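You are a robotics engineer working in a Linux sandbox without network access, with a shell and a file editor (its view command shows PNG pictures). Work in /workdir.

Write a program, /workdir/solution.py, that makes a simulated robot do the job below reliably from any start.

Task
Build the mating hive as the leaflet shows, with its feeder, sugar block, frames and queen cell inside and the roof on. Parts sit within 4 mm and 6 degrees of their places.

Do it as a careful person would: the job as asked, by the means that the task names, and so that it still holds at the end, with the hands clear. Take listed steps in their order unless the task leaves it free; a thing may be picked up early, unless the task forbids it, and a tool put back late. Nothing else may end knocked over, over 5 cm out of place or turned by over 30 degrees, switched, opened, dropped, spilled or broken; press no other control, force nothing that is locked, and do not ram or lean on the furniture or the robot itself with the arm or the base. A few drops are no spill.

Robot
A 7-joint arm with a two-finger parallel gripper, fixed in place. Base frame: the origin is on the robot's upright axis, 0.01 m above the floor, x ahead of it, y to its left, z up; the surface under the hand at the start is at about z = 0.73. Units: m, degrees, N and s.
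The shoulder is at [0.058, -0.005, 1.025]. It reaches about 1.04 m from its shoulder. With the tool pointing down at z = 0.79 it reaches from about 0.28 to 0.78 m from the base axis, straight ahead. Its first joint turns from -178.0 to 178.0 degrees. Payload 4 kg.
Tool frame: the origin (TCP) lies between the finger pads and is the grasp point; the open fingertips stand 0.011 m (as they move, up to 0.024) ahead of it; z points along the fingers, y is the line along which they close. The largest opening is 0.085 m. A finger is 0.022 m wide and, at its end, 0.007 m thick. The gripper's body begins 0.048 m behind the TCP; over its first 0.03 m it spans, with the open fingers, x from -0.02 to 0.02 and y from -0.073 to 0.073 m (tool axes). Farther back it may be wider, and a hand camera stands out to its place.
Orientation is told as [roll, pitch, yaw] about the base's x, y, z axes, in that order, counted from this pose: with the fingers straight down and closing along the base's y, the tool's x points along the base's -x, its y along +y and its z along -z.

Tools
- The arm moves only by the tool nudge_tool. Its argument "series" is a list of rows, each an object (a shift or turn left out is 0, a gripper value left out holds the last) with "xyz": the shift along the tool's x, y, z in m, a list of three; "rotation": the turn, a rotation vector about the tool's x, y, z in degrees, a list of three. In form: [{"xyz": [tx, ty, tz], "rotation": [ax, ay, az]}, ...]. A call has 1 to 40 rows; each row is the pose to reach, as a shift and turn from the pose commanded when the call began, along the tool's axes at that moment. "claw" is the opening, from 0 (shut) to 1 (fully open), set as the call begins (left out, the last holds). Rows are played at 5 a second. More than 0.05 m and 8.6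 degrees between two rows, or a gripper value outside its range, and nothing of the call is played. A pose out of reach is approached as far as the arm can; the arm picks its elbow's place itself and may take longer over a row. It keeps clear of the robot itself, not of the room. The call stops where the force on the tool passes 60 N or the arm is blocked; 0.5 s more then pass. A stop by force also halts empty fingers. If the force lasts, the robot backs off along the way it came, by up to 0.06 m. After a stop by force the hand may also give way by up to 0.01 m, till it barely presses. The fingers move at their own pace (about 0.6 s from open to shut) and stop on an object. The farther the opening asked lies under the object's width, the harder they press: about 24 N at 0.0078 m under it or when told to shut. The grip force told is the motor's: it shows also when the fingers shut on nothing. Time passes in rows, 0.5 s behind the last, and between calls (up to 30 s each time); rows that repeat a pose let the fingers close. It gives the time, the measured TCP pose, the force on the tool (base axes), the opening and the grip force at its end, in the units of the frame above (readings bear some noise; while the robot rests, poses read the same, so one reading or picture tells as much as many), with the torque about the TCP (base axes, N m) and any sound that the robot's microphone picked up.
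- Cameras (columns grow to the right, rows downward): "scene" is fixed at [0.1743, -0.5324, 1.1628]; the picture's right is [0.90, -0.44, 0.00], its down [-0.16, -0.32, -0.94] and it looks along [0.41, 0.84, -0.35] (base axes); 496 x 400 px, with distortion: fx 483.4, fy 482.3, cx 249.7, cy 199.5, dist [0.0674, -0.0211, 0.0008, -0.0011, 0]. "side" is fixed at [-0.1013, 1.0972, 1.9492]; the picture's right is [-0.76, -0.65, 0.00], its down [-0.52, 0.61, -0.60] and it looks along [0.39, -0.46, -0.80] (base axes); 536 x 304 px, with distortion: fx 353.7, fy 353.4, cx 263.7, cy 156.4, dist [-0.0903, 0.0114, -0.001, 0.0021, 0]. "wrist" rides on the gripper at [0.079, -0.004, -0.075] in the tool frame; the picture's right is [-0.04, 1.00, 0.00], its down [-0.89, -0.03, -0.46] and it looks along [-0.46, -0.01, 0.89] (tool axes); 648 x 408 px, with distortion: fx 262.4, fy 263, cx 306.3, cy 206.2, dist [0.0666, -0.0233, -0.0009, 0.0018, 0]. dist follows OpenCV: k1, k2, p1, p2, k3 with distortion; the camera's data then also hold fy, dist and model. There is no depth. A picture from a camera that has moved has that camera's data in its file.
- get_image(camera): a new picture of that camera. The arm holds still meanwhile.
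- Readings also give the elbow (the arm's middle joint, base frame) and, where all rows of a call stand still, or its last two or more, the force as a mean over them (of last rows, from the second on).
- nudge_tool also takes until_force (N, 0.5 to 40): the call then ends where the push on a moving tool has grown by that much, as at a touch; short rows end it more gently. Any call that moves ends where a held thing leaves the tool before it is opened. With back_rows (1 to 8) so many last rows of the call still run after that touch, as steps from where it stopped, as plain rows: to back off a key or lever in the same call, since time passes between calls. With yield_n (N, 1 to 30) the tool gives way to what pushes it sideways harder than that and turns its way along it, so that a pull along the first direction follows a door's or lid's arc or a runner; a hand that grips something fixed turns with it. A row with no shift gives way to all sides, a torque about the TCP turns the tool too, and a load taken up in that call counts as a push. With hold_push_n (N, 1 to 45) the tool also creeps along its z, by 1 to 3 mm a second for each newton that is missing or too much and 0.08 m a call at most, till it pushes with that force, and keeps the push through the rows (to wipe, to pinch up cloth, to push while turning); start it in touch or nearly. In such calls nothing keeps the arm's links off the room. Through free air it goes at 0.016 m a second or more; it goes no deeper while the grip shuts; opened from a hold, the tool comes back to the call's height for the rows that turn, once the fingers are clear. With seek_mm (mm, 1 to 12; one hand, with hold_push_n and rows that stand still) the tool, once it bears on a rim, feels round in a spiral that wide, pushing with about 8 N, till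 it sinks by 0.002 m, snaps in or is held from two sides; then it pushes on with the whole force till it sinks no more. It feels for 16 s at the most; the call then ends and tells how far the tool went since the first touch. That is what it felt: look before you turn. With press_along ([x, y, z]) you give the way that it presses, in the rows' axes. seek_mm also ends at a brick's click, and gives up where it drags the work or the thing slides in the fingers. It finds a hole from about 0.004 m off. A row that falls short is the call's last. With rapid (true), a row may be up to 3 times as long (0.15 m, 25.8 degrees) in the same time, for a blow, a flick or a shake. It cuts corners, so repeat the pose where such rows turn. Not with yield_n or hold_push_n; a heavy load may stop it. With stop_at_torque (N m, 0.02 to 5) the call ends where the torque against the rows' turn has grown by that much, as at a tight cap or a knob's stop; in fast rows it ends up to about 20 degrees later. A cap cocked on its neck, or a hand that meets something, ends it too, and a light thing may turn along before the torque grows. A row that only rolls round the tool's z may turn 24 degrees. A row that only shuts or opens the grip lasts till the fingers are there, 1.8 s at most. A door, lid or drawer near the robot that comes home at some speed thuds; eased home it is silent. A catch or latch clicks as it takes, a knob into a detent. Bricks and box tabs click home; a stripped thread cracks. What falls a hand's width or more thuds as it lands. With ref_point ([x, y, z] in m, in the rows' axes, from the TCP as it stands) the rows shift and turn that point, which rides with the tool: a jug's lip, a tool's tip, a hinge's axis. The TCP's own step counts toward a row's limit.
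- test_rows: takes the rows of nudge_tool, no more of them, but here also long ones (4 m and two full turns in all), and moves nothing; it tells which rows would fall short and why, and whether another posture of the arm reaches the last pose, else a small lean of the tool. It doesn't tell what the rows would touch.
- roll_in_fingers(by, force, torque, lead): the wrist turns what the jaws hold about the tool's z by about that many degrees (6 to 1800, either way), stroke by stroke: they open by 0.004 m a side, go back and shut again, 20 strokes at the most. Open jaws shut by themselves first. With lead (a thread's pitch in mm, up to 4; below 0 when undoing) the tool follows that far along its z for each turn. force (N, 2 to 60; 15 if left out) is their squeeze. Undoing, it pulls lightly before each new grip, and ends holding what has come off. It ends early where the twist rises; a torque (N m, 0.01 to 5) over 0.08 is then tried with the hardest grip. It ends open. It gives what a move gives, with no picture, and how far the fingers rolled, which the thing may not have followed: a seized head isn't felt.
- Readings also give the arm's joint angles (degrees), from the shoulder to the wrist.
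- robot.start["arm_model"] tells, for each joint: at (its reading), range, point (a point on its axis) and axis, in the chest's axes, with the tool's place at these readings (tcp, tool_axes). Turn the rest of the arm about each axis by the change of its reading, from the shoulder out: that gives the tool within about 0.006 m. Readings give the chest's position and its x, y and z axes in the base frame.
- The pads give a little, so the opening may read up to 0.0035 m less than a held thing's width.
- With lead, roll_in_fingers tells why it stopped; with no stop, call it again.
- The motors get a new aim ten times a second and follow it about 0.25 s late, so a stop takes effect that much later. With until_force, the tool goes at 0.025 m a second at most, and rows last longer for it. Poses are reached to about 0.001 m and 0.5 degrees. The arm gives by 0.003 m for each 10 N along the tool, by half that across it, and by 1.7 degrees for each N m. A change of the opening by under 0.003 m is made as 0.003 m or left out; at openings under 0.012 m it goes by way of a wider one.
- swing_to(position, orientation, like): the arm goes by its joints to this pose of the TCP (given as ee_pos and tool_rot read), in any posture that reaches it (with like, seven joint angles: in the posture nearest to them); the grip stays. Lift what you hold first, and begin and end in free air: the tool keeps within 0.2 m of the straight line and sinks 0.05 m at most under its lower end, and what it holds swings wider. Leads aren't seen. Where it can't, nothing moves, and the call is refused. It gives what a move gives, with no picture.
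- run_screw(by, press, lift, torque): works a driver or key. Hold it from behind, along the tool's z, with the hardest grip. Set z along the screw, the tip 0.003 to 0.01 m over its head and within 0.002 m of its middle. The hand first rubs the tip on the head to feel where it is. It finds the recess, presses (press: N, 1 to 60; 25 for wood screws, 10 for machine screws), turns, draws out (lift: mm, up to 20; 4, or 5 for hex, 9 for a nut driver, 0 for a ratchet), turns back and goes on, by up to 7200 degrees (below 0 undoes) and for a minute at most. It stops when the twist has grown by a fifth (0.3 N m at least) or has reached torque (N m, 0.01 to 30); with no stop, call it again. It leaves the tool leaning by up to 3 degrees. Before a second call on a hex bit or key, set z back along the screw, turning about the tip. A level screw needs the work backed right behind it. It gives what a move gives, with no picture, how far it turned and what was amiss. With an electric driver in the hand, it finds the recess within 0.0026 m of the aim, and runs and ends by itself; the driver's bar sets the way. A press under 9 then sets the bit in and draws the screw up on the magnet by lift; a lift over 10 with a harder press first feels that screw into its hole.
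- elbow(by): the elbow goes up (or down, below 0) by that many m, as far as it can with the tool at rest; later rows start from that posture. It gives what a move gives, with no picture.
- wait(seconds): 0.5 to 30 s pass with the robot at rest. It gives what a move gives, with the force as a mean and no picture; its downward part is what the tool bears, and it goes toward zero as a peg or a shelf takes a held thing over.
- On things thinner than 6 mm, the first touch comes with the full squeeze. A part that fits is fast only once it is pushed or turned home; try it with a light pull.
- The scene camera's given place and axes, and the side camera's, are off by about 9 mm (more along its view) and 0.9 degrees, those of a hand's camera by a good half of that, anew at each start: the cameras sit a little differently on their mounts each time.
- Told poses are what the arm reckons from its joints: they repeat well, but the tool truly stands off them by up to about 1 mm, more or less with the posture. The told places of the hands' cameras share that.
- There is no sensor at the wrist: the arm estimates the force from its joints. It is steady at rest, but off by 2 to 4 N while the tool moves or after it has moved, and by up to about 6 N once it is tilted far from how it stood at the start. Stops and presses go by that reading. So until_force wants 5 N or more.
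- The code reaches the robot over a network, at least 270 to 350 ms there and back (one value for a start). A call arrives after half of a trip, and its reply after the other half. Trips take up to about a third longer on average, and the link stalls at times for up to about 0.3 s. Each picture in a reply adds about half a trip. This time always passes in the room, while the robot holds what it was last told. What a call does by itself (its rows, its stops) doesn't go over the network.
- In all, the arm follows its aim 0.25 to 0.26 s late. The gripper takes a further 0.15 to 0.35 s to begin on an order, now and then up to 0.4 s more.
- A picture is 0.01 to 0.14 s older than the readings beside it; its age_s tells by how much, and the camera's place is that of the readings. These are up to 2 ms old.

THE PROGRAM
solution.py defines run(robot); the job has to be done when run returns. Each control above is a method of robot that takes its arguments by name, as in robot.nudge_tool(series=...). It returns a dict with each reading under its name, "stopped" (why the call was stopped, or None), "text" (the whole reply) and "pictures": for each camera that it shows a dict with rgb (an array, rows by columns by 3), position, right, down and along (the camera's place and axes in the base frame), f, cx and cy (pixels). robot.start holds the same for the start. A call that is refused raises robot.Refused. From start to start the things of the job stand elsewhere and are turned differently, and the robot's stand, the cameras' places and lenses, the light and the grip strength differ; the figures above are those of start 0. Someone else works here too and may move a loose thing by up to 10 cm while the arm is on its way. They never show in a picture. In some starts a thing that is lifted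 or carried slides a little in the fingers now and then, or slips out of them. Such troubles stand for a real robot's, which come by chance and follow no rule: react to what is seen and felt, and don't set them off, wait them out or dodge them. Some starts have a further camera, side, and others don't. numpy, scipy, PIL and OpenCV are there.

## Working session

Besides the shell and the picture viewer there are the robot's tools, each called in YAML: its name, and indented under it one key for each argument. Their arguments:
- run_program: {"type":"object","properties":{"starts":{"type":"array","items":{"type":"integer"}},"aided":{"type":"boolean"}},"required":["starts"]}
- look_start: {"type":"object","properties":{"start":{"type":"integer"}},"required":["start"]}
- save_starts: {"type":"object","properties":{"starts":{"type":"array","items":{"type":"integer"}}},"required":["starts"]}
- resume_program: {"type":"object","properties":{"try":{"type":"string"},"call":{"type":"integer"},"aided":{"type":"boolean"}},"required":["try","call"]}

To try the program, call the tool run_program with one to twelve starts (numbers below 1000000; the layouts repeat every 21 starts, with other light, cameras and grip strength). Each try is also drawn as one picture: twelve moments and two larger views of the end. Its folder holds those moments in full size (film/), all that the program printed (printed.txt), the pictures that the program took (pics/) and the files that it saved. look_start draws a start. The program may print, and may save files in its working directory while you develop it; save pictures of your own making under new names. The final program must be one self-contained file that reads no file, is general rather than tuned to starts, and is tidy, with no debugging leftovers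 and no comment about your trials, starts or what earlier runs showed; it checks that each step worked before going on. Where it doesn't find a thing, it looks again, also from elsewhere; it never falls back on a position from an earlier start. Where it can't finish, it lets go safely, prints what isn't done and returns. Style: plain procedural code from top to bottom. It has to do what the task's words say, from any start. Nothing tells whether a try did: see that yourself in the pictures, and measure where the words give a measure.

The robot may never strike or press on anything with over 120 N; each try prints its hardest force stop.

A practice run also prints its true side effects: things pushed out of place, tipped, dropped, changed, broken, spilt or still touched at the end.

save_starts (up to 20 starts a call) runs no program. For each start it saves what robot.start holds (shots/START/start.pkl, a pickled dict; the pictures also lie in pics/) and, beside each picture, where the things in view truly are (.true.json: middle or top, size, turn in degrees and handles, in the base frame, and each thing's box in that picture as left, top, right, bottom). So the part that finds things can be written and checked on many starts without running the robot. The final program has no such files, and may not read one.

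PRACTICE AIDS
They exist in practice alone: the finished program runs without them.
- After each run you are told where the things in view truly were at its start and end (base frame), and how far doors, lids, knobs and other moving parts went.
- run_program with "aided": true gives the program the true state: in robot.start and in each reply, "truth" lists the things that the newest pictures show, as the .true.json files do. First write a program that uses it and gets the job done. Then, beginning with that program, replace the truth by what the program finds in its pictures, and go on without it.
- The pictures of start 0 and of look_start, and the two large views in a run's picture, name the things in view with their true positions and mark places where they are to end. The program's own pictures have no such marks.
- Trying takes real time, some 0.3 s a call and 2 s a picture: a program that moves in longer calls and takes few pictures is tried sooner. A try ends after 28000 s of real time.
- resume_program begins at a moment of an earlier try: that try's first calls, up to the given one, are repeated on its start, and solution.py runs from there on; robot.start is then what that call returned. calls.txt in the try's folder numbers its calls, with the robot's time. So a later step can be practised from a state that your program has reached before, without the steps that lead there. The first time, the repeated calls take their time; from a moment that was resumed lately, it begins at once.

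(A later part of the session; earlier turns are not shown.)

```bash
cd /workdir; grep -v -E "^ *[0-9]+ +[0-9.]+ +(grip|track|guide)" runs/010_start0/trace.txt | cut -c1-170 | head -130
```

```text
  13   27.2 known all
  19   46.0 !! elbow None ['out of reach, approached as far as the arm can: row 1']
  24   53.9 CAL ['0.87/451/0.94', '0.92/581/0.94', '0.88/470/0.94', '0.92/472/0.95', '0.82/649/0.98'] worst 0.7 [-4.2  1.1  0.1 -0.2 -0.8  0.8] z 0.7300 [-0.0  0.2 -0.0]
  24   53.9 PLAN ('feeder', 76.0, 0, 16) cost 0.0 width 47.2 tilt 0  q [73.2 33.1  8.9 92.8 40.4 44.4 80.7]
  27   62.2   confirm feeder 0.96/140/1.00 [-0.9 -0.1  0.6  0.0 -0.0 -0.2] pic 11
  32   75.5  closed 46.8 of 47.2 F [-0.2  1.8  1.1]
  36   87.0   confirm floor 0.89/574/0.93 [-0.2 -0.2  0.0 -0.0  0.1 -0.0] pic 14
  39   96.6  aim [-0.2 -0.1 -0.1 -0.2 -0.0 -0.1] arm [-0.0  0.4 -0.3  0.0 -0.0  0.1] F [2.1 2.0 0.4]
  42  102.0  lowered to -1.5 STOP [ 0.1 -0.3  0.7  0.2 -0.0  0.2] arm [-0.0 -0.4  0.0  0.2  0.0  0.2] F [2.1 1.0 2.1]
  45  107.6 PLACED feeder [-0.0 -0.9  0.1] tilt 0 z 0.016
  45  107.6 PLAN ('sugar block', 76.0, 0, 19) cost 1.5 width 37.0 tilt 5  q [ 50.0  47.9  24.8  61.0 -19.0  74.6 -26.4]
  48  112.5   confirm sugar block 0.98/63/1.00 [ 0.6 -0.2  0.5 -0.0  0.0 -0.6] pic 18
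  53  124.6  closed 37.2 of 37.0 F [0.6 1.4 2.1]
  57  132.5   confirm floor 0.87/625/0.90 [-0.4 -0.0 -0.0  0.0  0.0  0.0] pic 21
  60  141.2  aim [-0.0  0.1 -0.2  0.0  0.0 -0.0] arm [ 0.5 -0.2  0.3  0.0 -0.0  0.0] F [ 1.2  1.0 -1.4]
  63  146.4  lowered to 43.0 free [ 0.7  0.7 42.8  0.0  0.1  0.0] arm [ 0.6  0.2 -0.1  0.1  0.0  0.0] F [ 1.2  1.1 -1.8]
  65  151.1  lowered to -1.5 free [ 0.7 -0.2  1.4  0.1 -0.1  0.1] arm [ 0.7 -0.3  3.3  0.0  0.1  0.0] F [2.1 0.2 2.4]
  68  157.1 PLACED sugar block [ 0.7 -1.0  1.0] tilt 0 z 0.02
  68  157.1 PLAN ('end wall', 104.85, 0, 16) cost 0.7 width 9.2 tilt 0  q [ 53.2  44.7  25.8  67.3 -16.6  67.3 -28.0]
  72  162.8   confirm end wall 0.84/82/1.00 [0.5 0.1 0.5 0.0 0.0 0.1] pic 26
  77  173.2  closed 9.3 of 9.2 F [0.7 0.9 1.9]
  81  181.3   confirm floor 0.89/599/0.86 [ 0.1 -0.1 -0.1  0.0  0.0 -0.0] pic 29
  84  186.1  aim [ 0.2  0.1 -0.4 -0.0  0.0  0.0] arm [ 0.1 -0.4  0.4  0.1 -0.1  0.1] F [0.2 1.0 0.4]
  87  191.4  lowered to 94.0 free [ 0.2  0.4 94.7  0.0  0.0  0.0] arm [-0.3  0.1  0.7  0.1 -0.1  0.0] F [-0.2  0.4  0.3]
  89  200.0  lowered to -1.5 STOP [0.2 0.2 0.4 0.0 0.1 0.1] arm [ 0.4  0.1 -0.0  0.0  0.0  0.0] F [1.4 1.6 2.1]
  92  204.8 PLACED end wall [-0.3  0.6  0.1] tilt 0 z 0.016
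  92  204.8 PLAN ('entrance wall', -104.85, 0, 16) cost 3.2 width 9.2 tilt 20  q [ 47.5  44.8  22.7  65.9 -17.1  72.1 -24.6]
  95  210.3   confirm entrance wall 0.97/90/1.00 [ 0.6 -0.2  0.3  0.0 -0.2  0.2] pic 34
 100  221.1  closed 9.3 of 9.2 F [0.9 2.2 1.3]
 104  231.6   confirm floor 0.87/448/0.89 [ 0.2 -0.2 -0.5  0.0 -0.1 -0.0] pic 37
 107  236.3  aim [-0.1 -0.0  0.4  0.0  0.0  0.1] arm [-0.5  0.4 -0.1  0.0  0.1 -0.2] F [1.4 1.1 2.2]
 110  241.5  lowered to 94.0 free [-0.6  0.4 94.0 -0.1  0.1 -0.3] arm [-0.2  0.4 -0.1 -0.1  0.1 -0.3] F [0.9 1.5 2.3]
 112  249.7  lowered to -1.5 free [-0.4 -0.5  0.3 -0.2 -0.1 -0.1] arm [-0.6  0.3  1.3  0.0  0.2 -0.3] F [2.0 1.4 1.2]
 115  254.5 PLACED entrance wall [ 0.1 -0.4  0.2] tilt 0 z 0.016
 115  254.5 PLAN ('side wall', 0, 59.95, 16) cost 5.6 width 9.4 tilt 15  q [ 58.6  57.2   3.2  40.9  14.6  71.0 120.7]
 118  261.2   confirm side wall 0.85/154/1.00 [ 0.5  0.3  0.2 -0.1  0.0  0.2] pic 42
 123  273.0  closed 9.3 of 9.4 F [1.0 0.9 2.0]
 127  286.6 !! elbow None ['out of reach, approached as far as the arm can: row 1']
 128  286.6   confirm floor 0.81/423/0.88 [ 0.1 -0.3  0.8 -0.2 -0.1  0.1] pic 45
 131  291.2  aim [-0.1  0.2  0.3  0.0  0.0 -0.1] arm [-0.4 -0.0 -0.2 -0.0  0.1 -0.2] F [ 1.3  1.0 -0.6]
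 134  296.3  lowered to 94.0 free [-0.7 -0.2 93.4 -0.1  0.2 -0.0] arm [-0.0 -0.2 -0.5  0.0  0.1 -0.0] F [2.0 0.5 1.0]
 136  304.4  lowered to -1.5 free [ 1.0  0.2 -0.4  0.0  0.3 -0.4] arm [ 0.0  0.1  0.9 -0.1  0.1 -0.0] F [-0.1  1.1  2.6]
 139  309.3 PLACED side wall [ 1.5  0.3 -0.2] tilt 0 z 0.016
 139  309.3 PLAN ('side wall', 0, -59.95, 16) cost 3.4 width 9.4 tilt 15  q [  41.1   54.1   16.8   47.1  -27.7   73.2 -114.6]
 142  318.3   confirm side wall 0.81/154/1.00 [-0.0  0.7 -0.0 -0.1  0.0  0.2] pic 50
 147  329.5  closed 8.7 of 9.4 F [3.7 0.5 0.2]
 151  341.2   confirm floor 0.80/582/0.93 [ 1.4  0.2  0.4  0.0  0.2 -0.2] pic 53
 154  345.8  aim [-0.7  0.2 -0.5 -0.0  0.1  0.0] arm [-0.9 -0.4  0.4  0.1 -0.1 -0.1] F [ 1.6  0.7 -1.0]
 157  351.2  lowered to 94.0 free [-2.6 -0.7 97.8 -0.3  0.6 -0.0] arm [ 0.6  0.2  3.9 -0.1  0.5 -0.1] F [ 0.7 -1.4  4.1]
 159  353.8  aim [ 1.1 -0.1 -0.0  0.1 -0.1 -0.0] arm [-0.2  0.1  0.3  0.1  0.0 -0.0] F [ 2.6  1.5 -1.7]
 162  358.5  lowered to 89.0 STOP [-1.4 -0.2 96.7 -0.1  0.4  0.0] arm [ 0.1  0.2  0.0 -0.1  0.4  0.0] F [ 1.6 -0.1 -1.6]
 164  360.7  aim [-0.5  0.1 -0.1 -0.0 -0.0 -0.0] arm [-0.9 -0.1  1.0  0.1 -0.2 -0.0] F [ 1.3  1.9 -2.2]
 167  365.9  lowered to 87.5 free [-0.1  0.0 87.7  0.1 -0.2 -0.0] arm [-0.8 -0.3  0.4  0.1 -0.2 -0.0] F [-0.2  2.2  0.0]
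 169  373.5  lowered to -1.5 free [ 1.8 -0.8  0.7  0.1 -0.3 -0.0] arm [-1.4 -0.5  2.0  0.1 -0.4 -0.0] F [2.1 0.2 1.0]
 172  378.3 PLACED side wall [2.7 0.4 0.2] tilt 0 z 0.016
 172  378.3 PLAN ('frame', -74.8, 0, 28.1) cost 3.5 width 18.2 tilt 15  q [  53.6   40.5   21.0   75.8  -29.7   59.2 -113.4]
 175  385.2   confirm frame 0.87/141/1.00 [ 0.5  0.1  0.0 -0.0  0.0  0.2] pic 62
 180  396.4  closed 18.0 of 18.2 F [1.1 2.1 0.4]
 184  407.1   confirm floor 0.84/619/0.91 [ 1.5 -0.7  0.3 -0.1 -0.0 -0.2] pic 65
 187  411.8  aim [-0.2  0.2 -0.3  0.1 -0.2 -0.1] arm [-1.1 -0.2 -0.3  0.0  0.1  0.2] F [1.5 0.0 0.5]
 190  417.3  lowered to 75.9 free [-0.6 -0.2 75.7  0.0  0.2  0.2] arm [-0.2 -0.3 -0.2 -0.1  0.3  0.3] F [1.2 1.3 1.1]
 192  424.1  lowered to -1.5 free [-0.2  0.0 -0.2  0.1 -0.2  0.0] arm [-0.7 -0.3  1.5  0.0  0.3  0.2] F [ 1.3 -1.7  4.3]
 195  428.8 PLACED frame [-0.3  0.2 -0.3] tilt 0 z 0.028
 195  428.8 PLAN ('frame', -38.8, 0, 28.1) cost 2.4 width 18.2 tilt 10  q [ 48.6  57.2 -18.5  41.9  29.2  75.7 117.3]
 198  436.9   confirm frame 0.92/150/1.00 [-0.6 -0.4  0.0 -0.0  0.2  0.2] pic 70
 203  447.5  closed 18.0 of 18.2 F [1.3 1.4 1.3]
 207  457.3   confirm floor 0.85/677/0.87 [ 0.2 -0.2  0.0  0.1 -0.0 -0.1] pic 73
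 210  462.0  aim [ 0.5 -0.1 -0.1  0.0  0.1 -0.1] arm [ 0.9 -0.1  0.4  0.1 -0.0  0.0] F [-0.9 -0.4  2.3]
 213  467.5  lowered to 75.9 free [ 1.2  0.3 76.2  0.1 -0.1  0.1] arm [ 0.7  0.2  0.1  0.1 -0.1  0.1] F [0.3 0.5 2.4]
 215  474.4  lowered to -1.5 free [ 1.4 -0.2 -0.3 -0.1 -0.4  0.0] arm [ 0.5  0.2  1.4 -0.0 -0.2  0.1] F [3.0 1.4 3.1]
 218  479.7 PLACED frame [ 0.8 -1.1 -0.3] tilt 0 z 0.028
 218  479.7 PLAN ('frame', -2.9, 0, 28.1) cost 1.9 width 18.2 tilt 5  q [ 55.9  53.5  15.6  47.4  -5.5  73.0 -45.0]
 221  486.2   confirm frame 0.92/135/1.00 [ 1.0  0.3 -0.1 -0.0  0.1  0.2] pic 78
 226  497.9  closed 18.0 of 18.2 F [1.9 0.4 2.1]
 230  506.9   confirm floor 0.75/778/0.90 [-0.3 -0.1 -0.4  0.0  0.0  0.0] pic 81
 233  511.7  aim [-0.2 -0.8  0.3  0.0 -0.0  0.1] arm [ 0.7  0.5  0.1  0.0 -0.3  0.0] F [-0.3 -0.4 -0.5]
 236  517.0  lowered to 75.9 free [ 0.7  0.0 75.8  0.0 -0.3 -0.0] arm [ 0.6  0.2  0.0  0.0 -0.3 -0.0] F [2.5 0.3 0.7]
 238  523.8  lowered to -1.5 free [ 0.1 -0.1 -0.2 -0.1 -0.4 -0.2] arm [-0.0  0.2  1.2  0.0 -0.3 -0.1] F [ 0.3 -0.6  3.3]
 241  528.6 PLACED frame [-0.1 -0.2 -0.1] tilt 0 z 0.028
 241  528.6 PLAN ('excluder', 28.0, 0, 28.1) cost 1.3 width 12.4 tilt 0  q [ 50.3  52.3  10.9  48.7  -5.4  76.1 -41.7]
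 244  534.9   confirm excluder 0.93/125/1.00 [ 0.8 -0.1  0.3 -0.1  0.0  0.2] pic 86
 249  545.5  closed 12.0 of 12.4 F [0.8 1.0 1.0]
 253  554.7   confirm floor 0.80/881/0.89 [ 0.6  0.1  0.2  0.0 -0.2  0.1] pic 89
 256  559.5  aim [-0.6 -0.1  0.1 -0.0  0.0 -0.0] arm [ 0.5 -0.1  0.2  0.3  0.0 -0.1] F [0.8 1.3 1.0]
 259  564.8  lowered to 75.9 free [-1.0  0.8 75.4  0.2 -0.0 -0.1] arm [ 0.1 -0.2 -0.2  0.3  0.0 -0.1] F [0.2 0.3 0.6]
 261  571.7  lowered to -1.5 free [-0.2  0.1 -0.2 -0.1 -0.0  0.0] arm [ 0.6  0.3  0.9  0.0 -0.1 -0.1] F [0.5 0.7 4.9]
 264  576.6 PLACED excluder [ 0.3 -0.6 -0.4] tilt 0 z 0.028
 264  576.6 PLAN ('cover', 0, 0, 116) cost 2.6 width 13.6 tilt 15  q [ 45.6  52.2   8.2  48.6  -6.3  79.9 -38.2]
 267  583.3   confirm cover 0.83/232/1.00 [-0.3  0.2  0.1 -0.0  0.1  0.4] pic 94
 272  597.8  closed 15.9 of 13.6 F [0.8 1.2 1.9]
 276  607.5   confirm floor 0.87/172/1.00 [ 0.5 -0.9  1.1  0.0  0.0 -0.3] pic 97
 279  612.1  aim [-0.0 -0.0  0.0  0.0 -0.0 -0.0] arm [-0.4 -0.2  0.4 -0.2  0.1  0.1] F [-0.1 -0.2  0.2]
 282  616.4  lowered to -1.5 free [-0.4 -0.7  1.7 -0.7  1.6  0.1] arm [ 0.1 -0.2  3.2 -0.2  0.5  0.0] F [ 1.1 -1.1  4.6]
 285  621.4 PLACED cover [-0.1 -0.4 -1.3] tilt 2 z 0.116
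 285  621.4 PLAN ('bung', 71.8, 0, 116.4) cost 4.0 width 33.8 tilt 0  q [  48.6   47.5   21.7   61.6  -30.3   67.5 -113.5]
 288  628.4   confirm bung 0.98/55/1.00 [-0.4 -0.6 -1.1 -0.0  0.0  0.0] pic 101
 293  641.3  closed 33.6 of 33.8 F [0.2 0.4 1.5]
 297  652.1   confirm floor 0.58/537/0.88 [-0.5  0.9  0.8  0.3  0.2  0.1] pic 104
 300  656.8  aim [-0.3 -1.1 -0.0 -0.1 -0.1  0.1] arm [ 0.0 -0.3 -0.1  0.1 -0.2 -0.2] F [ 1.5  0.4 -0.3]
 303  661.5  lowered to -1.5 STOP [-0.1 -0.9  1.9  0.1 -0.0 -0.0] arm [-0.2 -0.4  0.0  0.0  0.0  0.0] F [ 1.3 -0.7  2.5]
 306  665.7 PLACED bung [ 0.8 -1.2  2.1] tilt 0 z 0.121
 306  665.7 PLAN ('queen cell', -57.2, 0, 94.5) cost 2.3 width 21.0 tilt 10  q [ 28.3  50.3 -26.9  57.8  21.1  76.2  99.3]
 309  672.4 !! elbow None ['out of reach, approached as far as the arm can: row 1']
 310  672.4   confirm queen cell 0.76/42/1.00 [ 0.0 -0.0  0.0  0.0 -0.0  0.0] pic 108
 315  685.3  closed 20.7 of 21.0 F [1.2 1.3 0.6]
 319  694.3   confirm floor 0.65/331/0.85 [ 1.1 -0.7 -1.0  0.1  0.0 -0.0] pic 111
 322  698.7  aim [ 0.3 -1.0 -0.2 -0.0  0.0  0.1] arm [ 1.0 -0.0 -0.6 -0.0 -0.2  0.0] F [1.0 0.1 2.8]
 325  704.3  lowered to 15.5 free [ 1.4 -1.2 15.7  0.0 -0.1 -0.2] arm [ 0.4  0.0 -1.0 -0.0 -0.2 -0.2] F [1.9 1.8 2.5]
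 327  707.8  lowered to -1.5 STOP [ 1.8 -2.2  4.7 -0.5  0.1 -0.2] arm [ 0.8 -0.6 -0.0 -0.5 -0.0 -0.1] F [2.6 1.3 1.8]
 329  710.2  aim [-0.2 -0.2  0.2 -0.0 -0.2  0.0] arm [ 0.6 -0.3 -0.3 -0.1  0.1 -0.1] F [ 0.5  1.2 -0.6]
 332  715.2  lowered to -1.5 STOP [ 1.1  5.1  5.1 10.7  0.3 -0.2] arm [ 0.6 -0.5  0.1 -0.4  0.2 -0.2] F [0.0 1.0 1.1]
 334  718.8  aim [ -0.2   4.2  -1.4 -11.1  -0.1   0.0] arm [ 0.8 -0.1  0.2  0.1 -0.3 -0.2] F [ 0.9  3.1 -0.2]
 336  722.1  aim [ 0.4 -1.0  0.4  0.0 -0.0  0.1] arm [-0.1 -0.1  0.1  0.1 -0.2 -0.1] F [2.7 0.8 0.1]
 339  726.3  lowered to 14.7 STOP [ 1.7 -2.2 32.5 -0.2  0.1 -0.2] arm [-0.4  0.3  0.0 -0.2  0.0 -0.2] F [ 2.1  0.8 -0.6]
 341  728.1  aim [-2.1  2.2  0.0 -0.0 -0.0 -0.0] arm [ 0.3  0.3 -0.7 -0.2  0.0 -0.2] F [ 2.4  1.6 -0.8]
 343  730.0  aim [-0.2 -0.2  0.1  0.0 -0.0 -0.0] arm [ 0.6  0.4 -0.7 -0.2 -0.0 -0.2] F [ 1.7  2.8 -0.9]
 346  735.5  lowered to 15.9 free [-0.3 -0.4 15.6 -0.3  0.1 -0.3] arm [ 0.7 -0.1 -0.4 -0.2  0.1 -0.3] F [2.1 1.6 0.0]
 348  738.0  lowered to -1.5 STOP [-0.1 -0.7 11.8 -0.3  0.0 -0.2] arm [ 0.9 -0.5 -0.0 -0.2 -0.0 -0.2] F [2.6 1.0 0.0]
 350  740.3  aim [ 0.9 -0.1 -0.2  0.0  0.0 -0.0] arm [ 0.9 -0.1  0.9 -0.2  0.1 -0.2] F [ 2.4  0.3 -0.5]
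 353  746.0  lowered to -1.5 STOP [ 0.6  0.6  6.7 -0.2  0.1 -0.3] arm [ 0.9 -0.1 -0.0 -0.3  0.1 -0.3] F [ 2.8 -0.1  2.0]
 355  748.4  aim [ 0.0 -0.7  0.2 -0.0 -0.0  0.0] arm [ 0.6  0.2  0.0 -0.3  0.1 -0.2] F [3.4 1.1 1.2]
 358  753.5  lowered to -1.5 STOP [ 0.2 -0.5  6.3 -0.3  0.1 -0.3] arm [-0.0  0.5  0.0 -0.2  0.1 -0.3] F [2.7 0.6 0.9]
 360  755.9  aim [-0.4  0.4  0.1  0.0  0.0 -0.0] arm [ 0.1  0.2  0.6 -0.2  0.1 -0.2] F [ 0.5 -0.1  0.6]
 363  760.8  lowered to -1.5 STOP [ 1.7  0.8  5.9 -0.3  0.1 -0.1] arm [ 0.7  0.3 -0.0 -0.2 -0.0 -0.1] F [1.1 0.3 3.5]
 365  763.3  aim [-1.1 -0.7 -0.0  0.0 -0.1 -0.0] arm [ 0.4 -0.4  0.1 -0.2  0.1 -0.2] F [1.5 1.1 1.3]
 368  767.4  lowered to -1.5 STOP [ 0.2 -0.8 11.6 -0.5  0.2 -0.2] arm [ 1.2  0.6  0.0 -0.5  0.2 -0.2] F [0.3 0.5 1.0]
 370  769.8  aim [ 1.1 -4.0  2.8  9.5  0.1 -0.0] arm [ 0.6 -0.6  1.1 -0.1 -0.1 -0.2] F [1.3 0.0 0.3]
 372  772.9  aim [ 0.7 -2.1  0.0  0.0  0.1 -0.0] arm [ 0.3 -0.1  0.4 -0.1  0.1  0.1] F [0.9 0.3 0.0]
 374  774.8  aim [-0.1  0.4  0.3  0.0 -0.0  0.0] arm [ 1.1 -0.0  0.6 -0.2  0.1  0.1] F [ 0.9  0.7 -0.8]
 377  779.6  lowered to -1.5 STOP [ 2.2 -2.2 10.3 -0.3  0.1  0.2] arm [ 0.9 -0.0 -0.0 -0.2  0.0  0.1] F [0.3 0.0 0.7]
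```

```bash
cd /workdir; f(){ grep -v -E "^ *[0-9]+ +[0-9.]+ +(grip|track|guide)" $1 | cut -c1-150; }; f runs/010_start0/trace.txt | sed -n '131,150p'; echo; grep -A14 "PLAN ('cover" runs/010_start0/trace.txt | cut -c1-150;  echo ==2; grep -A22 "PLAN ('cover" runs/010_start2/trace.txt | cut -c1-150; head -8 runs/010_start2/trace.txt | cut -c1-150; echo ==3; cut -c1-250 runs/010_start3/trace.txt | head -30
```

```text
 379  781.8  aim [-1.4  2.0  0.3  0.1 -0.2 -0.1] arm [ 0.8  0.2 -0.2 -0.2  0.0  0.1] F [0.5 0.2 0.8]
 381  783.9  aim [-0.0 -0.2 -0.2 -0.0 -0.0  0.0] arm [ 0.4 -0.0 -0.3  0.2 -0.3  0.2] F [0.4 1.5 1.0]
 384  789.4  lowered to -1.5 free [-0.1  0.9 -1.3  0.4 -0.4  0.3] arm [ 0.8 -0.2 -0.6  0.2 -0.3  0.2] F [1.5 2.5 1.5]
 387  794.0 PLACED queen cell [-1.1 -0.0 -0.5] tilt 0 z 0.094
 387  794.0 PLAN ('roof', 0, 0, 103) cost 5.2 width 18.8 tilt 40  q [44.4 52.0 -4.3 50.0 -0.1 67.3 14.4]
 390  801.9   confirm roof 0.91/179/1.00 [-0.7  0.2  0.9 -0.1  0.0 -0.3] pic 140
 395  816.6  closed 20.1 of 18.8 F [ 1.5 -0.3  0.3]
 400  833.3   confirm floor 0.00/0/1.00 [ 0.0  0.0  0.0  0.0 -0.0  0.0] pic 143
 402  835.4   confirm floor 0.00/0/1.00 [ 0.0  0.0  0.0  0.0 -0.0  0.0] pic 144
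 404  841.2 SEEK floor [ 0.6  0.9  0.2  0.3 -0.2  0.1] {'name': 'hive floor', 'centre': [0.53, 0.476, 0.791], 'size': [0.268, 0.146, 0.122], 'yaw': -8
 406  847.3   confirm floor 0.00/0/1.00 [0.0 0.0 0.0 0.0 0.0 0.0] pic 146
 408  849.4   confirm floor 0.00/0/1.00 [0.0 0.0 0.0 0.0 0.0 0.0] pic 147
 410  855.6 SEEK floor [ 0.0  0.0 -0.0  0.0  0.0  0.0] {'name': 'hive floor', 'centre': [0.53, 0.476, 0.791], 'size': [0.268, 0.146, 0.122], 'yaw': -8
 412  861.7   confirm floor 0.00/0/1.00 [0.0 0.0 0.0 0.0 0.0 0.0] pic 149
 414  863.9   confirm floor 0.00/0/1.00 [0.0 0.0 0.0 0.0 0.0 0.0] pic 150
 416  870.0 SEEK floor [ 0.0  0.0 -0.0  0.0  0.0  0.0] {'name': 'hive floor', 'centre': [0.53, 0.476, 0.791], 'size': [0.268, 0.146, 0.122], 'yaw': -8
 418  876.1   confirm floor 0.00/0/1.00 [0.0 0.0 0.0 0.0 0.0 0.0] pic 152
 420  878.2   confirm floor 0.00/0/1.00 [0.0 0.0 0.0 0.0 0.0 0.0] pic 153
 422  883.9 SEEK floor [ 0.0  0.0 -0.0  0.0  0.0  0.0] {'name': 'hive floor', 'centre': [0.53, 0.476, 0.791], 'size': [0.268, 0.146, 0.122], 'yaw': -8
 425  892.5  aim [ 0.1 -0.1  0.0  0.0  0.0  0.0] arm [-0.7  0.1 -0.4  0.1  0.0  0.1] F [ 2.0  0.7 -3.1]

 264  576.6 PLAN ('cover', 0, 0, 116) cost 2.6 width 13.6 tilt 15  q [ 45.6  52.2   8.2  48.6  -6.3  79.9 -38.2]
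 267  583.3   confirm cover 0.83/232/1.00 [-0.3  0.2  0.1 -0.0  0.1  0.4] pic 94
 270  592.0   track cover 0.96/192/1.00 [-0.1  0.4 -0.1 -0.0  0.0 -0.0] pic 95
 272  597.8  closed 15.9 of 13.6 F [0.8 1.2 1.9]
 273  597.8   grip 0.83/174/0.98 [-0.0 -0.2  0.1 -0.1 -0.0 -0.1] 0.83/174/0.98 [-0.0 -0.2  0.1 -0.1 -0.0 -0.1]  pic 96
 276  607.5   grip 0.80/174/0.98 [-0.0 -0.1  0.1 -0.1  0.0 -0.1] 0.80/174/0.98 [-0.0 -0.1  0.1 -0.1  0.0 -0.1]  pic 97
 276  607.5   confirm floor 0.87/172/1.00 [ 0.5 -0.9  1.1  0.0  0.0 -0.3] pic 97
 279  612.1   grip 0.83/174/0.98 [ 0.0 -0.1  0.1 -0.1  0.0 -0.1] 0.83/174/0.98 [ 0.0 -0.1  0.1 -0.1  0.0 -0.1]  pic 98
 279  612.1   track floor 0.00/0/1.00 [ 0.0  0.0  0.0  0.0 -0.0  0.0] pic 98
 279  612.1  aim [-0.0 -0.0  0.0  0.0 -0.0 -0.0] arm [-0.4 -0.2  0.4 -0.2  0.1  0.1] F [-0.1 -0.2  0.2]
 282  616.4   grip 0.63/175/1.00 [ 0.0 -0.9  0.1  0.0  0.3  0.5] 0.83/175/0.99 [-0.3 -0.5  0.1 -0.6  1.1 -0.0] SLID pic 99
 282  616.4   track floor 0.56/3/1.00 [ 0.7  0.1 -0.0 -0.0  0.0 -0.2] pic 99
 282  616.4  lowered to -1.5 free [-0.4 -0.7  1.7 -0.7  1.6  0.1] arm [ 0.1 -0.2  3.2 -0.2  0.5  0.0] F [ 1.1 -1.1  4.6]
 285  621.4 PLACED cover [-0.1 -0.4 -1.3] tilt 2 z 0.116
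 285  621.4 PLAN ('bung', 71.8, 0, 116.4) cost 4.0 width 33.8 tilt 0  q [  48.6   47.5   21.7   61.6  -30.3   67.5 -113.5]
==2
 268  558.8 PLAN ('cover', 0, 0, 116) cost 0.0 width 50.2 tilt 0  q [-12.0  46.8 -17.6  59.2  12.5  76.7 -10.8]
 271  565.1   confirm cover 0.94/242/1.00 [ 0.1  0.7 -0.2  0.1  0.0 -0.4] pic 93
 274  573.2   track cover 0.97/314/1.00 [ 0.1 -0.5 -0.2 -0.0  0.1  0.0] pic 94
 276  579.6  closed 50.0 of 50.2 F [-2.1  0.4  0.3]
 277  579.6   grip 0.74/271/1.00 [ 0.4  0.3 -0.2 -0.1 -0.2  0.1] 0.74/271/1.00 [ 0.4  0.3 -0.3 -0.1 -0.2  0.1]  pic 95
 280  588.1   grip 0.89/271/1.00 [ 0.4  0.3 -0.2 -0.1 -0.2  0.1] 0.89/269/1.00 [ 0.4  0.3 -0.2 -0.1 -0.2  0.1]  pic 96
 280  588.1   confirm floor 0.72/448/0.87 [ 0.2  0.3 -0.6 -0.1 -0.2  0.1] pic 96
 283  592.8   grip 0.85/276/1.00 [ 0.5  0.3 -0.2 -0.1 -0.2  0.1] 0.85/276/1.00 [ 0.5  0.3 -0.2 -0.2 -0.2  0.1]  pic 97
 283  592.8   track floor 0.84/350/0.71 [-0.2 -0.3  0.3  0.0  0.0 -0.1] pic 97
 283  592.8  aim [-0.2 -0.4  0.3  0.0  0.0 -0.1] arm [ 0.6  0.8 -0.6 -0.0  0.2  0.0] F [-0.6 -0.7 -0.3]
 286  597.0   grip 0.84/269/1.00 [ 0.4  0.3 -0.2 -0.0 -0.1  0.1] 0.83/269/1.00 [ 0.4  0.3 -0.2 -0.0 -0.1  0.1]  pic 98
 286  597.0   track floor 0.83/352/0.71 [-0.2 -0.0 -0.2  0.0  0.0 -0.0] pic 98
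 286  597.0  lowered to -1.5 STOP [ 0.5  0.6  5.1 -0.1  0.3  0.0] arm [ 0.5  0.6 -0.0 -0.1  0.2  0.0] F [-0.5 -0.7 -1.0]
 288  599.4   grip 0.84/269/1.00 [ 0.4  0.3 -0.2 -0.0 -0.1  0.0] 0.84/269/1.00 [ 0.4  0.3 -0.2 -0.0 -0.1  0.0]  pic 99
 288  599.4   track floor 0.84/341/0.71 [-0.0 -0.1  0.1 -0.0  0.0  0.0] pic 99
 288  599.4  aim [-0.1 -0.1  0.1 -0.1 -0.0  0.0] arm [ 0.3  0.6  0.1  0.1 -0.1 -0.1] F [-0.1  0.0 -1.2]
 291  603.9   grip 0.80/269/1.00 [ 0.4  0.3 -0.2  0.0 -0.1  0.1] 0.80/269/1.00 [ 0.3  0.3 -0.2 -0.0 -0.1  0.1]  pic 100
 291  603.9   track floor 0.80/359/0.72 [-0.3  0.2 -0.1 -0.0  0.0 -0.1] pic 100
 291  603.9  lowered to -1.5 free [ 0.8 -0.0 -0.1 -0.0  0.3  0.0] arm [ 0.8  0.2  1.4 -0.1  0.3 -0.1] F [-1.6  1.0  2.3]
 294  608.8 PLACED cover [ 1.3 -0.4  0.2] tilt 0 z 0.116
 294  608.8 PLAN ('bung', 71.8, 0, 116.4) cost 3.5 width 33.8 tilt 0  q [-14.9  46.3 -17.5  61.0  12.6  74.7  -8.2]
 298  616.7   confirm bung 0.82/66/1.00 [ 0.8 -0.8 -0.0  0.0  0.0 -0.0] pic 102
 301  623.6   track bung 0.73/57/1.00 [-0.2  0.1 -0.6  0.0  0.0  0.0] pic 103
  13   28.2 known ['bung', 'cover', 'end wall', 'entrance wall', 'excluder', 'feeder', 'floor', 'frame', 'frame', 'frame', 'plug block', 'queen cell',
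  15   36.1 !! elbow None ['out of reach, approached as far as the arm can: row 1']
  24   55.3 !! elbow None ['out of reach, approached as far as the arm can: row 1']
  25   55.3 CAL ['0.90/447/0.94', '0.92/524/0.98', '0.88/456/0.97', '0.88/468/0.94', '0.91/496/0.94'] worst 0.7 [ 2.0  2.6  1.5 -0.2  0.6  0.3] z 0.74
  25   55.3 PLAN ('feeder', 76.0, 0, 16) cost 2.0 width 47.2 tilt 5  q [-39.6  58.5 -49.6  43.7  16.7  90.2 131.3]
  28   65.9   confirm feeder 0.92/144/1.00 [0.7 0.3 0.4 0.2 0.1 0.0] pic 11
  31   73.1   track feeder 0.14/151/0.55 [-1.2 -0.2  0.2 -0.0 -0.0  0.3] pic 12
  31   73.1 PRINT feeder: the way to the feeder isn't as it was
==3
  13   24.9 known ['bung', 'cover', 'end wall', 'entrance wall', 'excluder', 'feeder', 'floor', 'frame', 'frame', 'frame', 'plug block', 'queen cell', 'roof', 'side wall', 'side wall', 'stand', 'sugar block']
  15   33.5 !! elbow None ['out of reach, approached as far as the arm can: row 1']
  18   38.7 !! elbow None ['out of reach, approached as far as the arm can: row 1']
  23   51.4 !! elbow None ['out of reach, approached as far as the arm can: row 1']
  26   56.6 !! elbow None ['out of reach, approached as far as the arm can: row 1']
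  27   56.6 CAL ['0.87/546/0.94', '0.80/580/0.97', '0.86/528/0.93', '0.84/510/0.93', '0.84/529/1.00'] worst 1.5 [ 3.2  1.3  4.9  0.5  0.1 -0.1] z 0.7343 [-0.0  0.1 -0.0]
  27   56.6 PLAN ('feeder', 76.0, 0, 16) cost 0.2 width 47.2 tilt 0  q [ 54.2  22.6  36.5 123.4  62.2  24.9  52.3]
  30   71.0 !! elbow None ['out of reach, approached as far as the arm can: row 1']
  31   71.0   confirm feeder 0.84/112/0.73 [-0.3 -0.5  1.0  0.0 -0.0 -0.2] pic 11
  33   74.2 !! elbow None ['out of reach, approached as far as the arm can: row 1']
  35   79.5   track feeder 0.74/153/0.73 [-0.1  0.3 -0.4 -0.0  0.0  0.1] pic 12
  37   85.9  closed 46.8 of 47.2 F [ 1.1 -1.0  1.5]
  38   85.9   grip 0.78/118/0.61 [ 0.1  0.1 -0.2 -0.1 -0.0 -0.0] 0.75/118/0.60 [ 0.1 -0.0 -0.1 -0.4 -0.0 -0.0]  pic 13
  41   95.2   grip 0.79/118/0.63 [-0.2  0.0 -0.4 -0.1 -0.0 -0.2] 0.77/118/0.63 [-0.2 -0.1 -0.4 -0.3 -0.0 -0.2]  pic 14
  41   95.2   confirm floor 0.84/630/0.94 [ 0.3  0.9  0.0  0.0  0.2 -0.0] pic 14
  44  104.8   grip 0.58/118/0.67 [-0.2  0.1 -0.3 -0.1 -0.0 -0.2] 0.58/118/0.67 [-0.2  0.0 -0.3 -0.3 -0.0 -0.2]  pic 15
  44  104.8   track floor 0.79/225/1.00 [-0.1 -0.0 -0.4  0.1 -0.0  0.1] pic 15
  44  104.8  aim [-0.1 -0.1 -0.5  0.1 -0.0  0.1] arm [ 0.0  0.7  0.4 -0.0  0.1  0.1] F [1.5 0.4 0.4]
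  47  109.4   grip 0.56/118/0.54 [-0.2  0.0 -0.4 -0.1 -0.0 -0.2] 0.48/116/0.51 [ 0.1  0.0  0.5 -0.5  0.0 -0.1]  pic 16
  47  109.4   track floor 0.79/216/0.99 [ 0.0 -0.3 -0.2 -0.0  0.0 -0.0] pic 16
  47  109.4  lowered to -1.5 free [ 0.2  0.7  0.9 -0.2 -0.0 -0.0] arm [ 0.3  0.8  2.2 -0.2 -0.0 -0.0] F [2.0 0.0 4.1]
  50  115.0 PLACED feeder [ 1.1  0.5 -0.5] tilt 0 z 0.016
  50  115.0 PLAN ('sugar block', 76.0, 0, 19) cost 1.1 width 37.0 tilt 0  q [-6.8 49.8 -1.3 53.4  0.7 76.7 36.0]
  53  120.5   confirm sugar block 0.98/64/1.00 [-0.1 -0.7  1.0 -0.0 -0.0 -0.5] pic 18
  57  127.0   track sugar block 0.96/84/1.00 [-0.2  0.1 -0.4  0.0 -0.0 -0.1] pic 19
  59  133.3  closed 37.2 of 37.0 F [ 1.8 -0.1  1.8]
  60  133.3   grip 0.94/82/1.00 [ 0.1  0.3 -0.2  0.0 -0.0  0.1] 0.94/82/1.00 [ 0.1  0.5 -0.2  0.4 -0.0  0.2]  pic 20
  62  140.4 !! nudge_tool stopped in row 7: the held thing left the tool; the commanded pose is now the measured one ['heard: thud']
  62  140.4 PRINT sugar block: the arm was stopped: stopped in row 7: the held thing left the tool; the commanded pose is now the measured one
  65  144.5 SEEK sugar block [ -39.2   67.8 -160.3    0.5   -0.4  179.2] {'name': 'sugar block', 'centre': [0.565, -0.103, 0.751], 'size': [0.037, 0.072, 0.072], 'yaw': -60.0, 'tilt': 90, 'foot_top_z': [0.733, 0.77]}
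```

```bash
cd /workdir; grep -E "SEEK|!!" runs/010_start16/trace.txt | cut -c1-150;  grep -A26 "PLAN ('side" runs/010_start16/trace.txt | cut -c1-150
```

```text
  15   36.5 !! elbow None ['out of reach, approached as far as the arm can: row 1']
  22   53.2 !! elbow None ['out of reach, approached as far as the arm can: row 1']
  25   58.4 !! elbow None ['out of reach, approached as far as the arm can: row 1']
  29   72.4 !! elbow None ['out of reach, approached as far as the arm can: row 1']
  43  100.2 SEEK floor [ 67.8 -53.2  -0.3   0.0   0.0   0.7] {'name': 'hive floor', 'centre': [0.604, -0.157, 0.803], 'size': [0.268, 0.146, 0.122], '
  67  154.8 !! elbow None ['out of reach, approached as far as the arm can: row 1']
 129  288.4 !! elbow None ['out of reach, approached as far as the arm can: row 1']
 126  280.4 PLAN ('side wall', 0, 59.95, 16) cost 2.6 width 9.4 tilt 0  q [-22.1  35.8 -22.8  82.0  14.4  65.0  20.3]
 129  288.4 !! elbow None ['out of reach, approached as far as the arm can: row 1']
 130  288.4   confirm side wall 0.97/115/1.00 [-0.2 -0.5 -0.2  0.0  0.0  0.4] pic 45
 133  292.4   track side wall 0.96/119/1.00 [ 0.1  0.0 -0.3  0.0  0.0 -0.0] pic 46
 135  299.7  closed 8.8 of 9.4 F [ 2.1 -2.3  2.2]
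 136  299.7   grip 0.76/104/1.00 [-0.9  0.3 -0.2 -0.0  0.1 -0.1] 0.72/105/1.00 [-6.8  0.1 -3.7  0.0  1.6 -0.2]  pic 47
 139  310.3   grip 0.75/103/1.00 [-0.5 -0.1  0.1 -0.0  0.0  0.1] 0.75/102/1.00 [-1.1 -0.1 -0.2 -0.0  0.2  0.1]  pic 48
 139  310.3   confirm floor 0.80/373/0.60 [ 1.0 -0.5 -0.4 -0.1 -0.0 -0.2] pic 48
 142  314.9   grip 0.75/102/1.00 [-0.3 -0.0  0.0 -0.0  0.1  0.1] 0.81/104/1.00 [-2.6 -0.1 -1.1  0.0  0.6  0.0]  pic 49
 142  314.9   track floor 0.74/386/0.43 [ 0.1  0.3  0.3 -0.1  0.0  0.0] pic 49
 142  314.9  aim [-0.3  0.0  0.1 -0.0 -0.1  0.0] arm [-0.2 -0.1 -0.8 -0.0  0.1 -0.0] F [ 1.4 -0.9  0.4]
 145  320.1   grip 0.77/102/1.00 [-0.1  0.0  0.0  0.0  0.1  0.0] 0.82/103/1.00 [-2.2 -0.1 -1.2 -0.0  0.8 -0.0]  pic 50
 145  320.1   track floor 0.77/396/0.43 [-0.0  0.2  0.6  0.0 -0.0 -0.1] pic 50
 145  320.1  lowered to 94.0 STOP [ 0.2 -0.1 98.3  0.1 -0.2 -0.1] arm [-0.8  0.0  0.0  0.1 -0.2 -0.0] F [ 1.5 -1.4  2.8]
 147  322.4   grip 0.75/104/1.00 [-0.7 -0.1 -0.1 -0.0  0.1  0.1] 0.79/104/1.00 [-2.5 -0.1 -1.2 -0.0  0.6  0.0]  pic 51
 147  322.4   track floor 0.76/389/0.43 [ 0.1  0.1  0.3  0.0 -0.0 -0.1] pic 51
 147  322.4  aim [0.5 0.0 0.1 0.0 0.1 0.0] arm [-0.3  0.0 -0.2  0.1 -0.2 -0.0] F [ 1.1 -2.0 -2.0]
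 150  327.1   grip 0.75/101/0.98 [-0.7 -0.1 -0.2 -0.0  0.0 -0.0] 0.83/102/1.00 [-0.5 -0.1 -0.8 -0.0 -0.7  0.0]  pic 52
 150  327.1   track floor 0.74/402/0.42 [-0.1  0.3  0.4 -0.0  0.0  0.0] pic 52
 150  327.1  lowered to 88.7 STOP [ 1.0 -0.8 97.2  0.1 -0.3 -0.4] arm [-0.0 -0.5 -0.0  0.1 -0.2 -0.2] F [-1.1 -2.2  1.4]
 152  329.6   grip 0.73/100/1.00 [ 0.8 -0.1 -0.4 -0.0 -0.0 -0.1] 0.79/102/1.00 [-0.5 -0.1 -0.9 -0.0 -0.7  0.0]  pic 53
 152  329.6   track floor 0.73/390/0.42 [ 0.0 -0.0  0.4 -0.0  0.0 -0.0] pic 53
 152  329.6  aim [-1.5 -0.0  0.2 -0.0  0.1  0.1] arm [ 0.4 -0.4 -0.3  0.1  0.3 -0.1] F [-0.1 -1.5 -1.4]
 155  334.3   grip 0.78/101/1.00 [ 0.4 -0.1 -0.4 -0.0 -0.0 -0.1] 0.78/104/1.00 [-5.2  0.0 -3.7  0.0  0.8  0.0]  pic 54
 155  334.3   track floor 0.76/397/0.42 [ 0.2  0.4  0.2  0.1 -0.0 -0.1] pic 54
 155  334.3  lowered to 87.7 STOP [ 0.8 -0.2 97.1  0.1 -0.1 -0.1] arm [-0.1 -0.0  0.0  0.1 -0.1 -0.1] F [ 1.2 -2.4  0.1]
 157  336.6   grip 0.82/101/0.98 [ 0.8 -0.0 -0.4  0.0 -0.0 -0.1] 0.83/100/1.00 [ 0.3 -0.0 -0.5 -0.0 -0.8 -0.0]  pic 55
```

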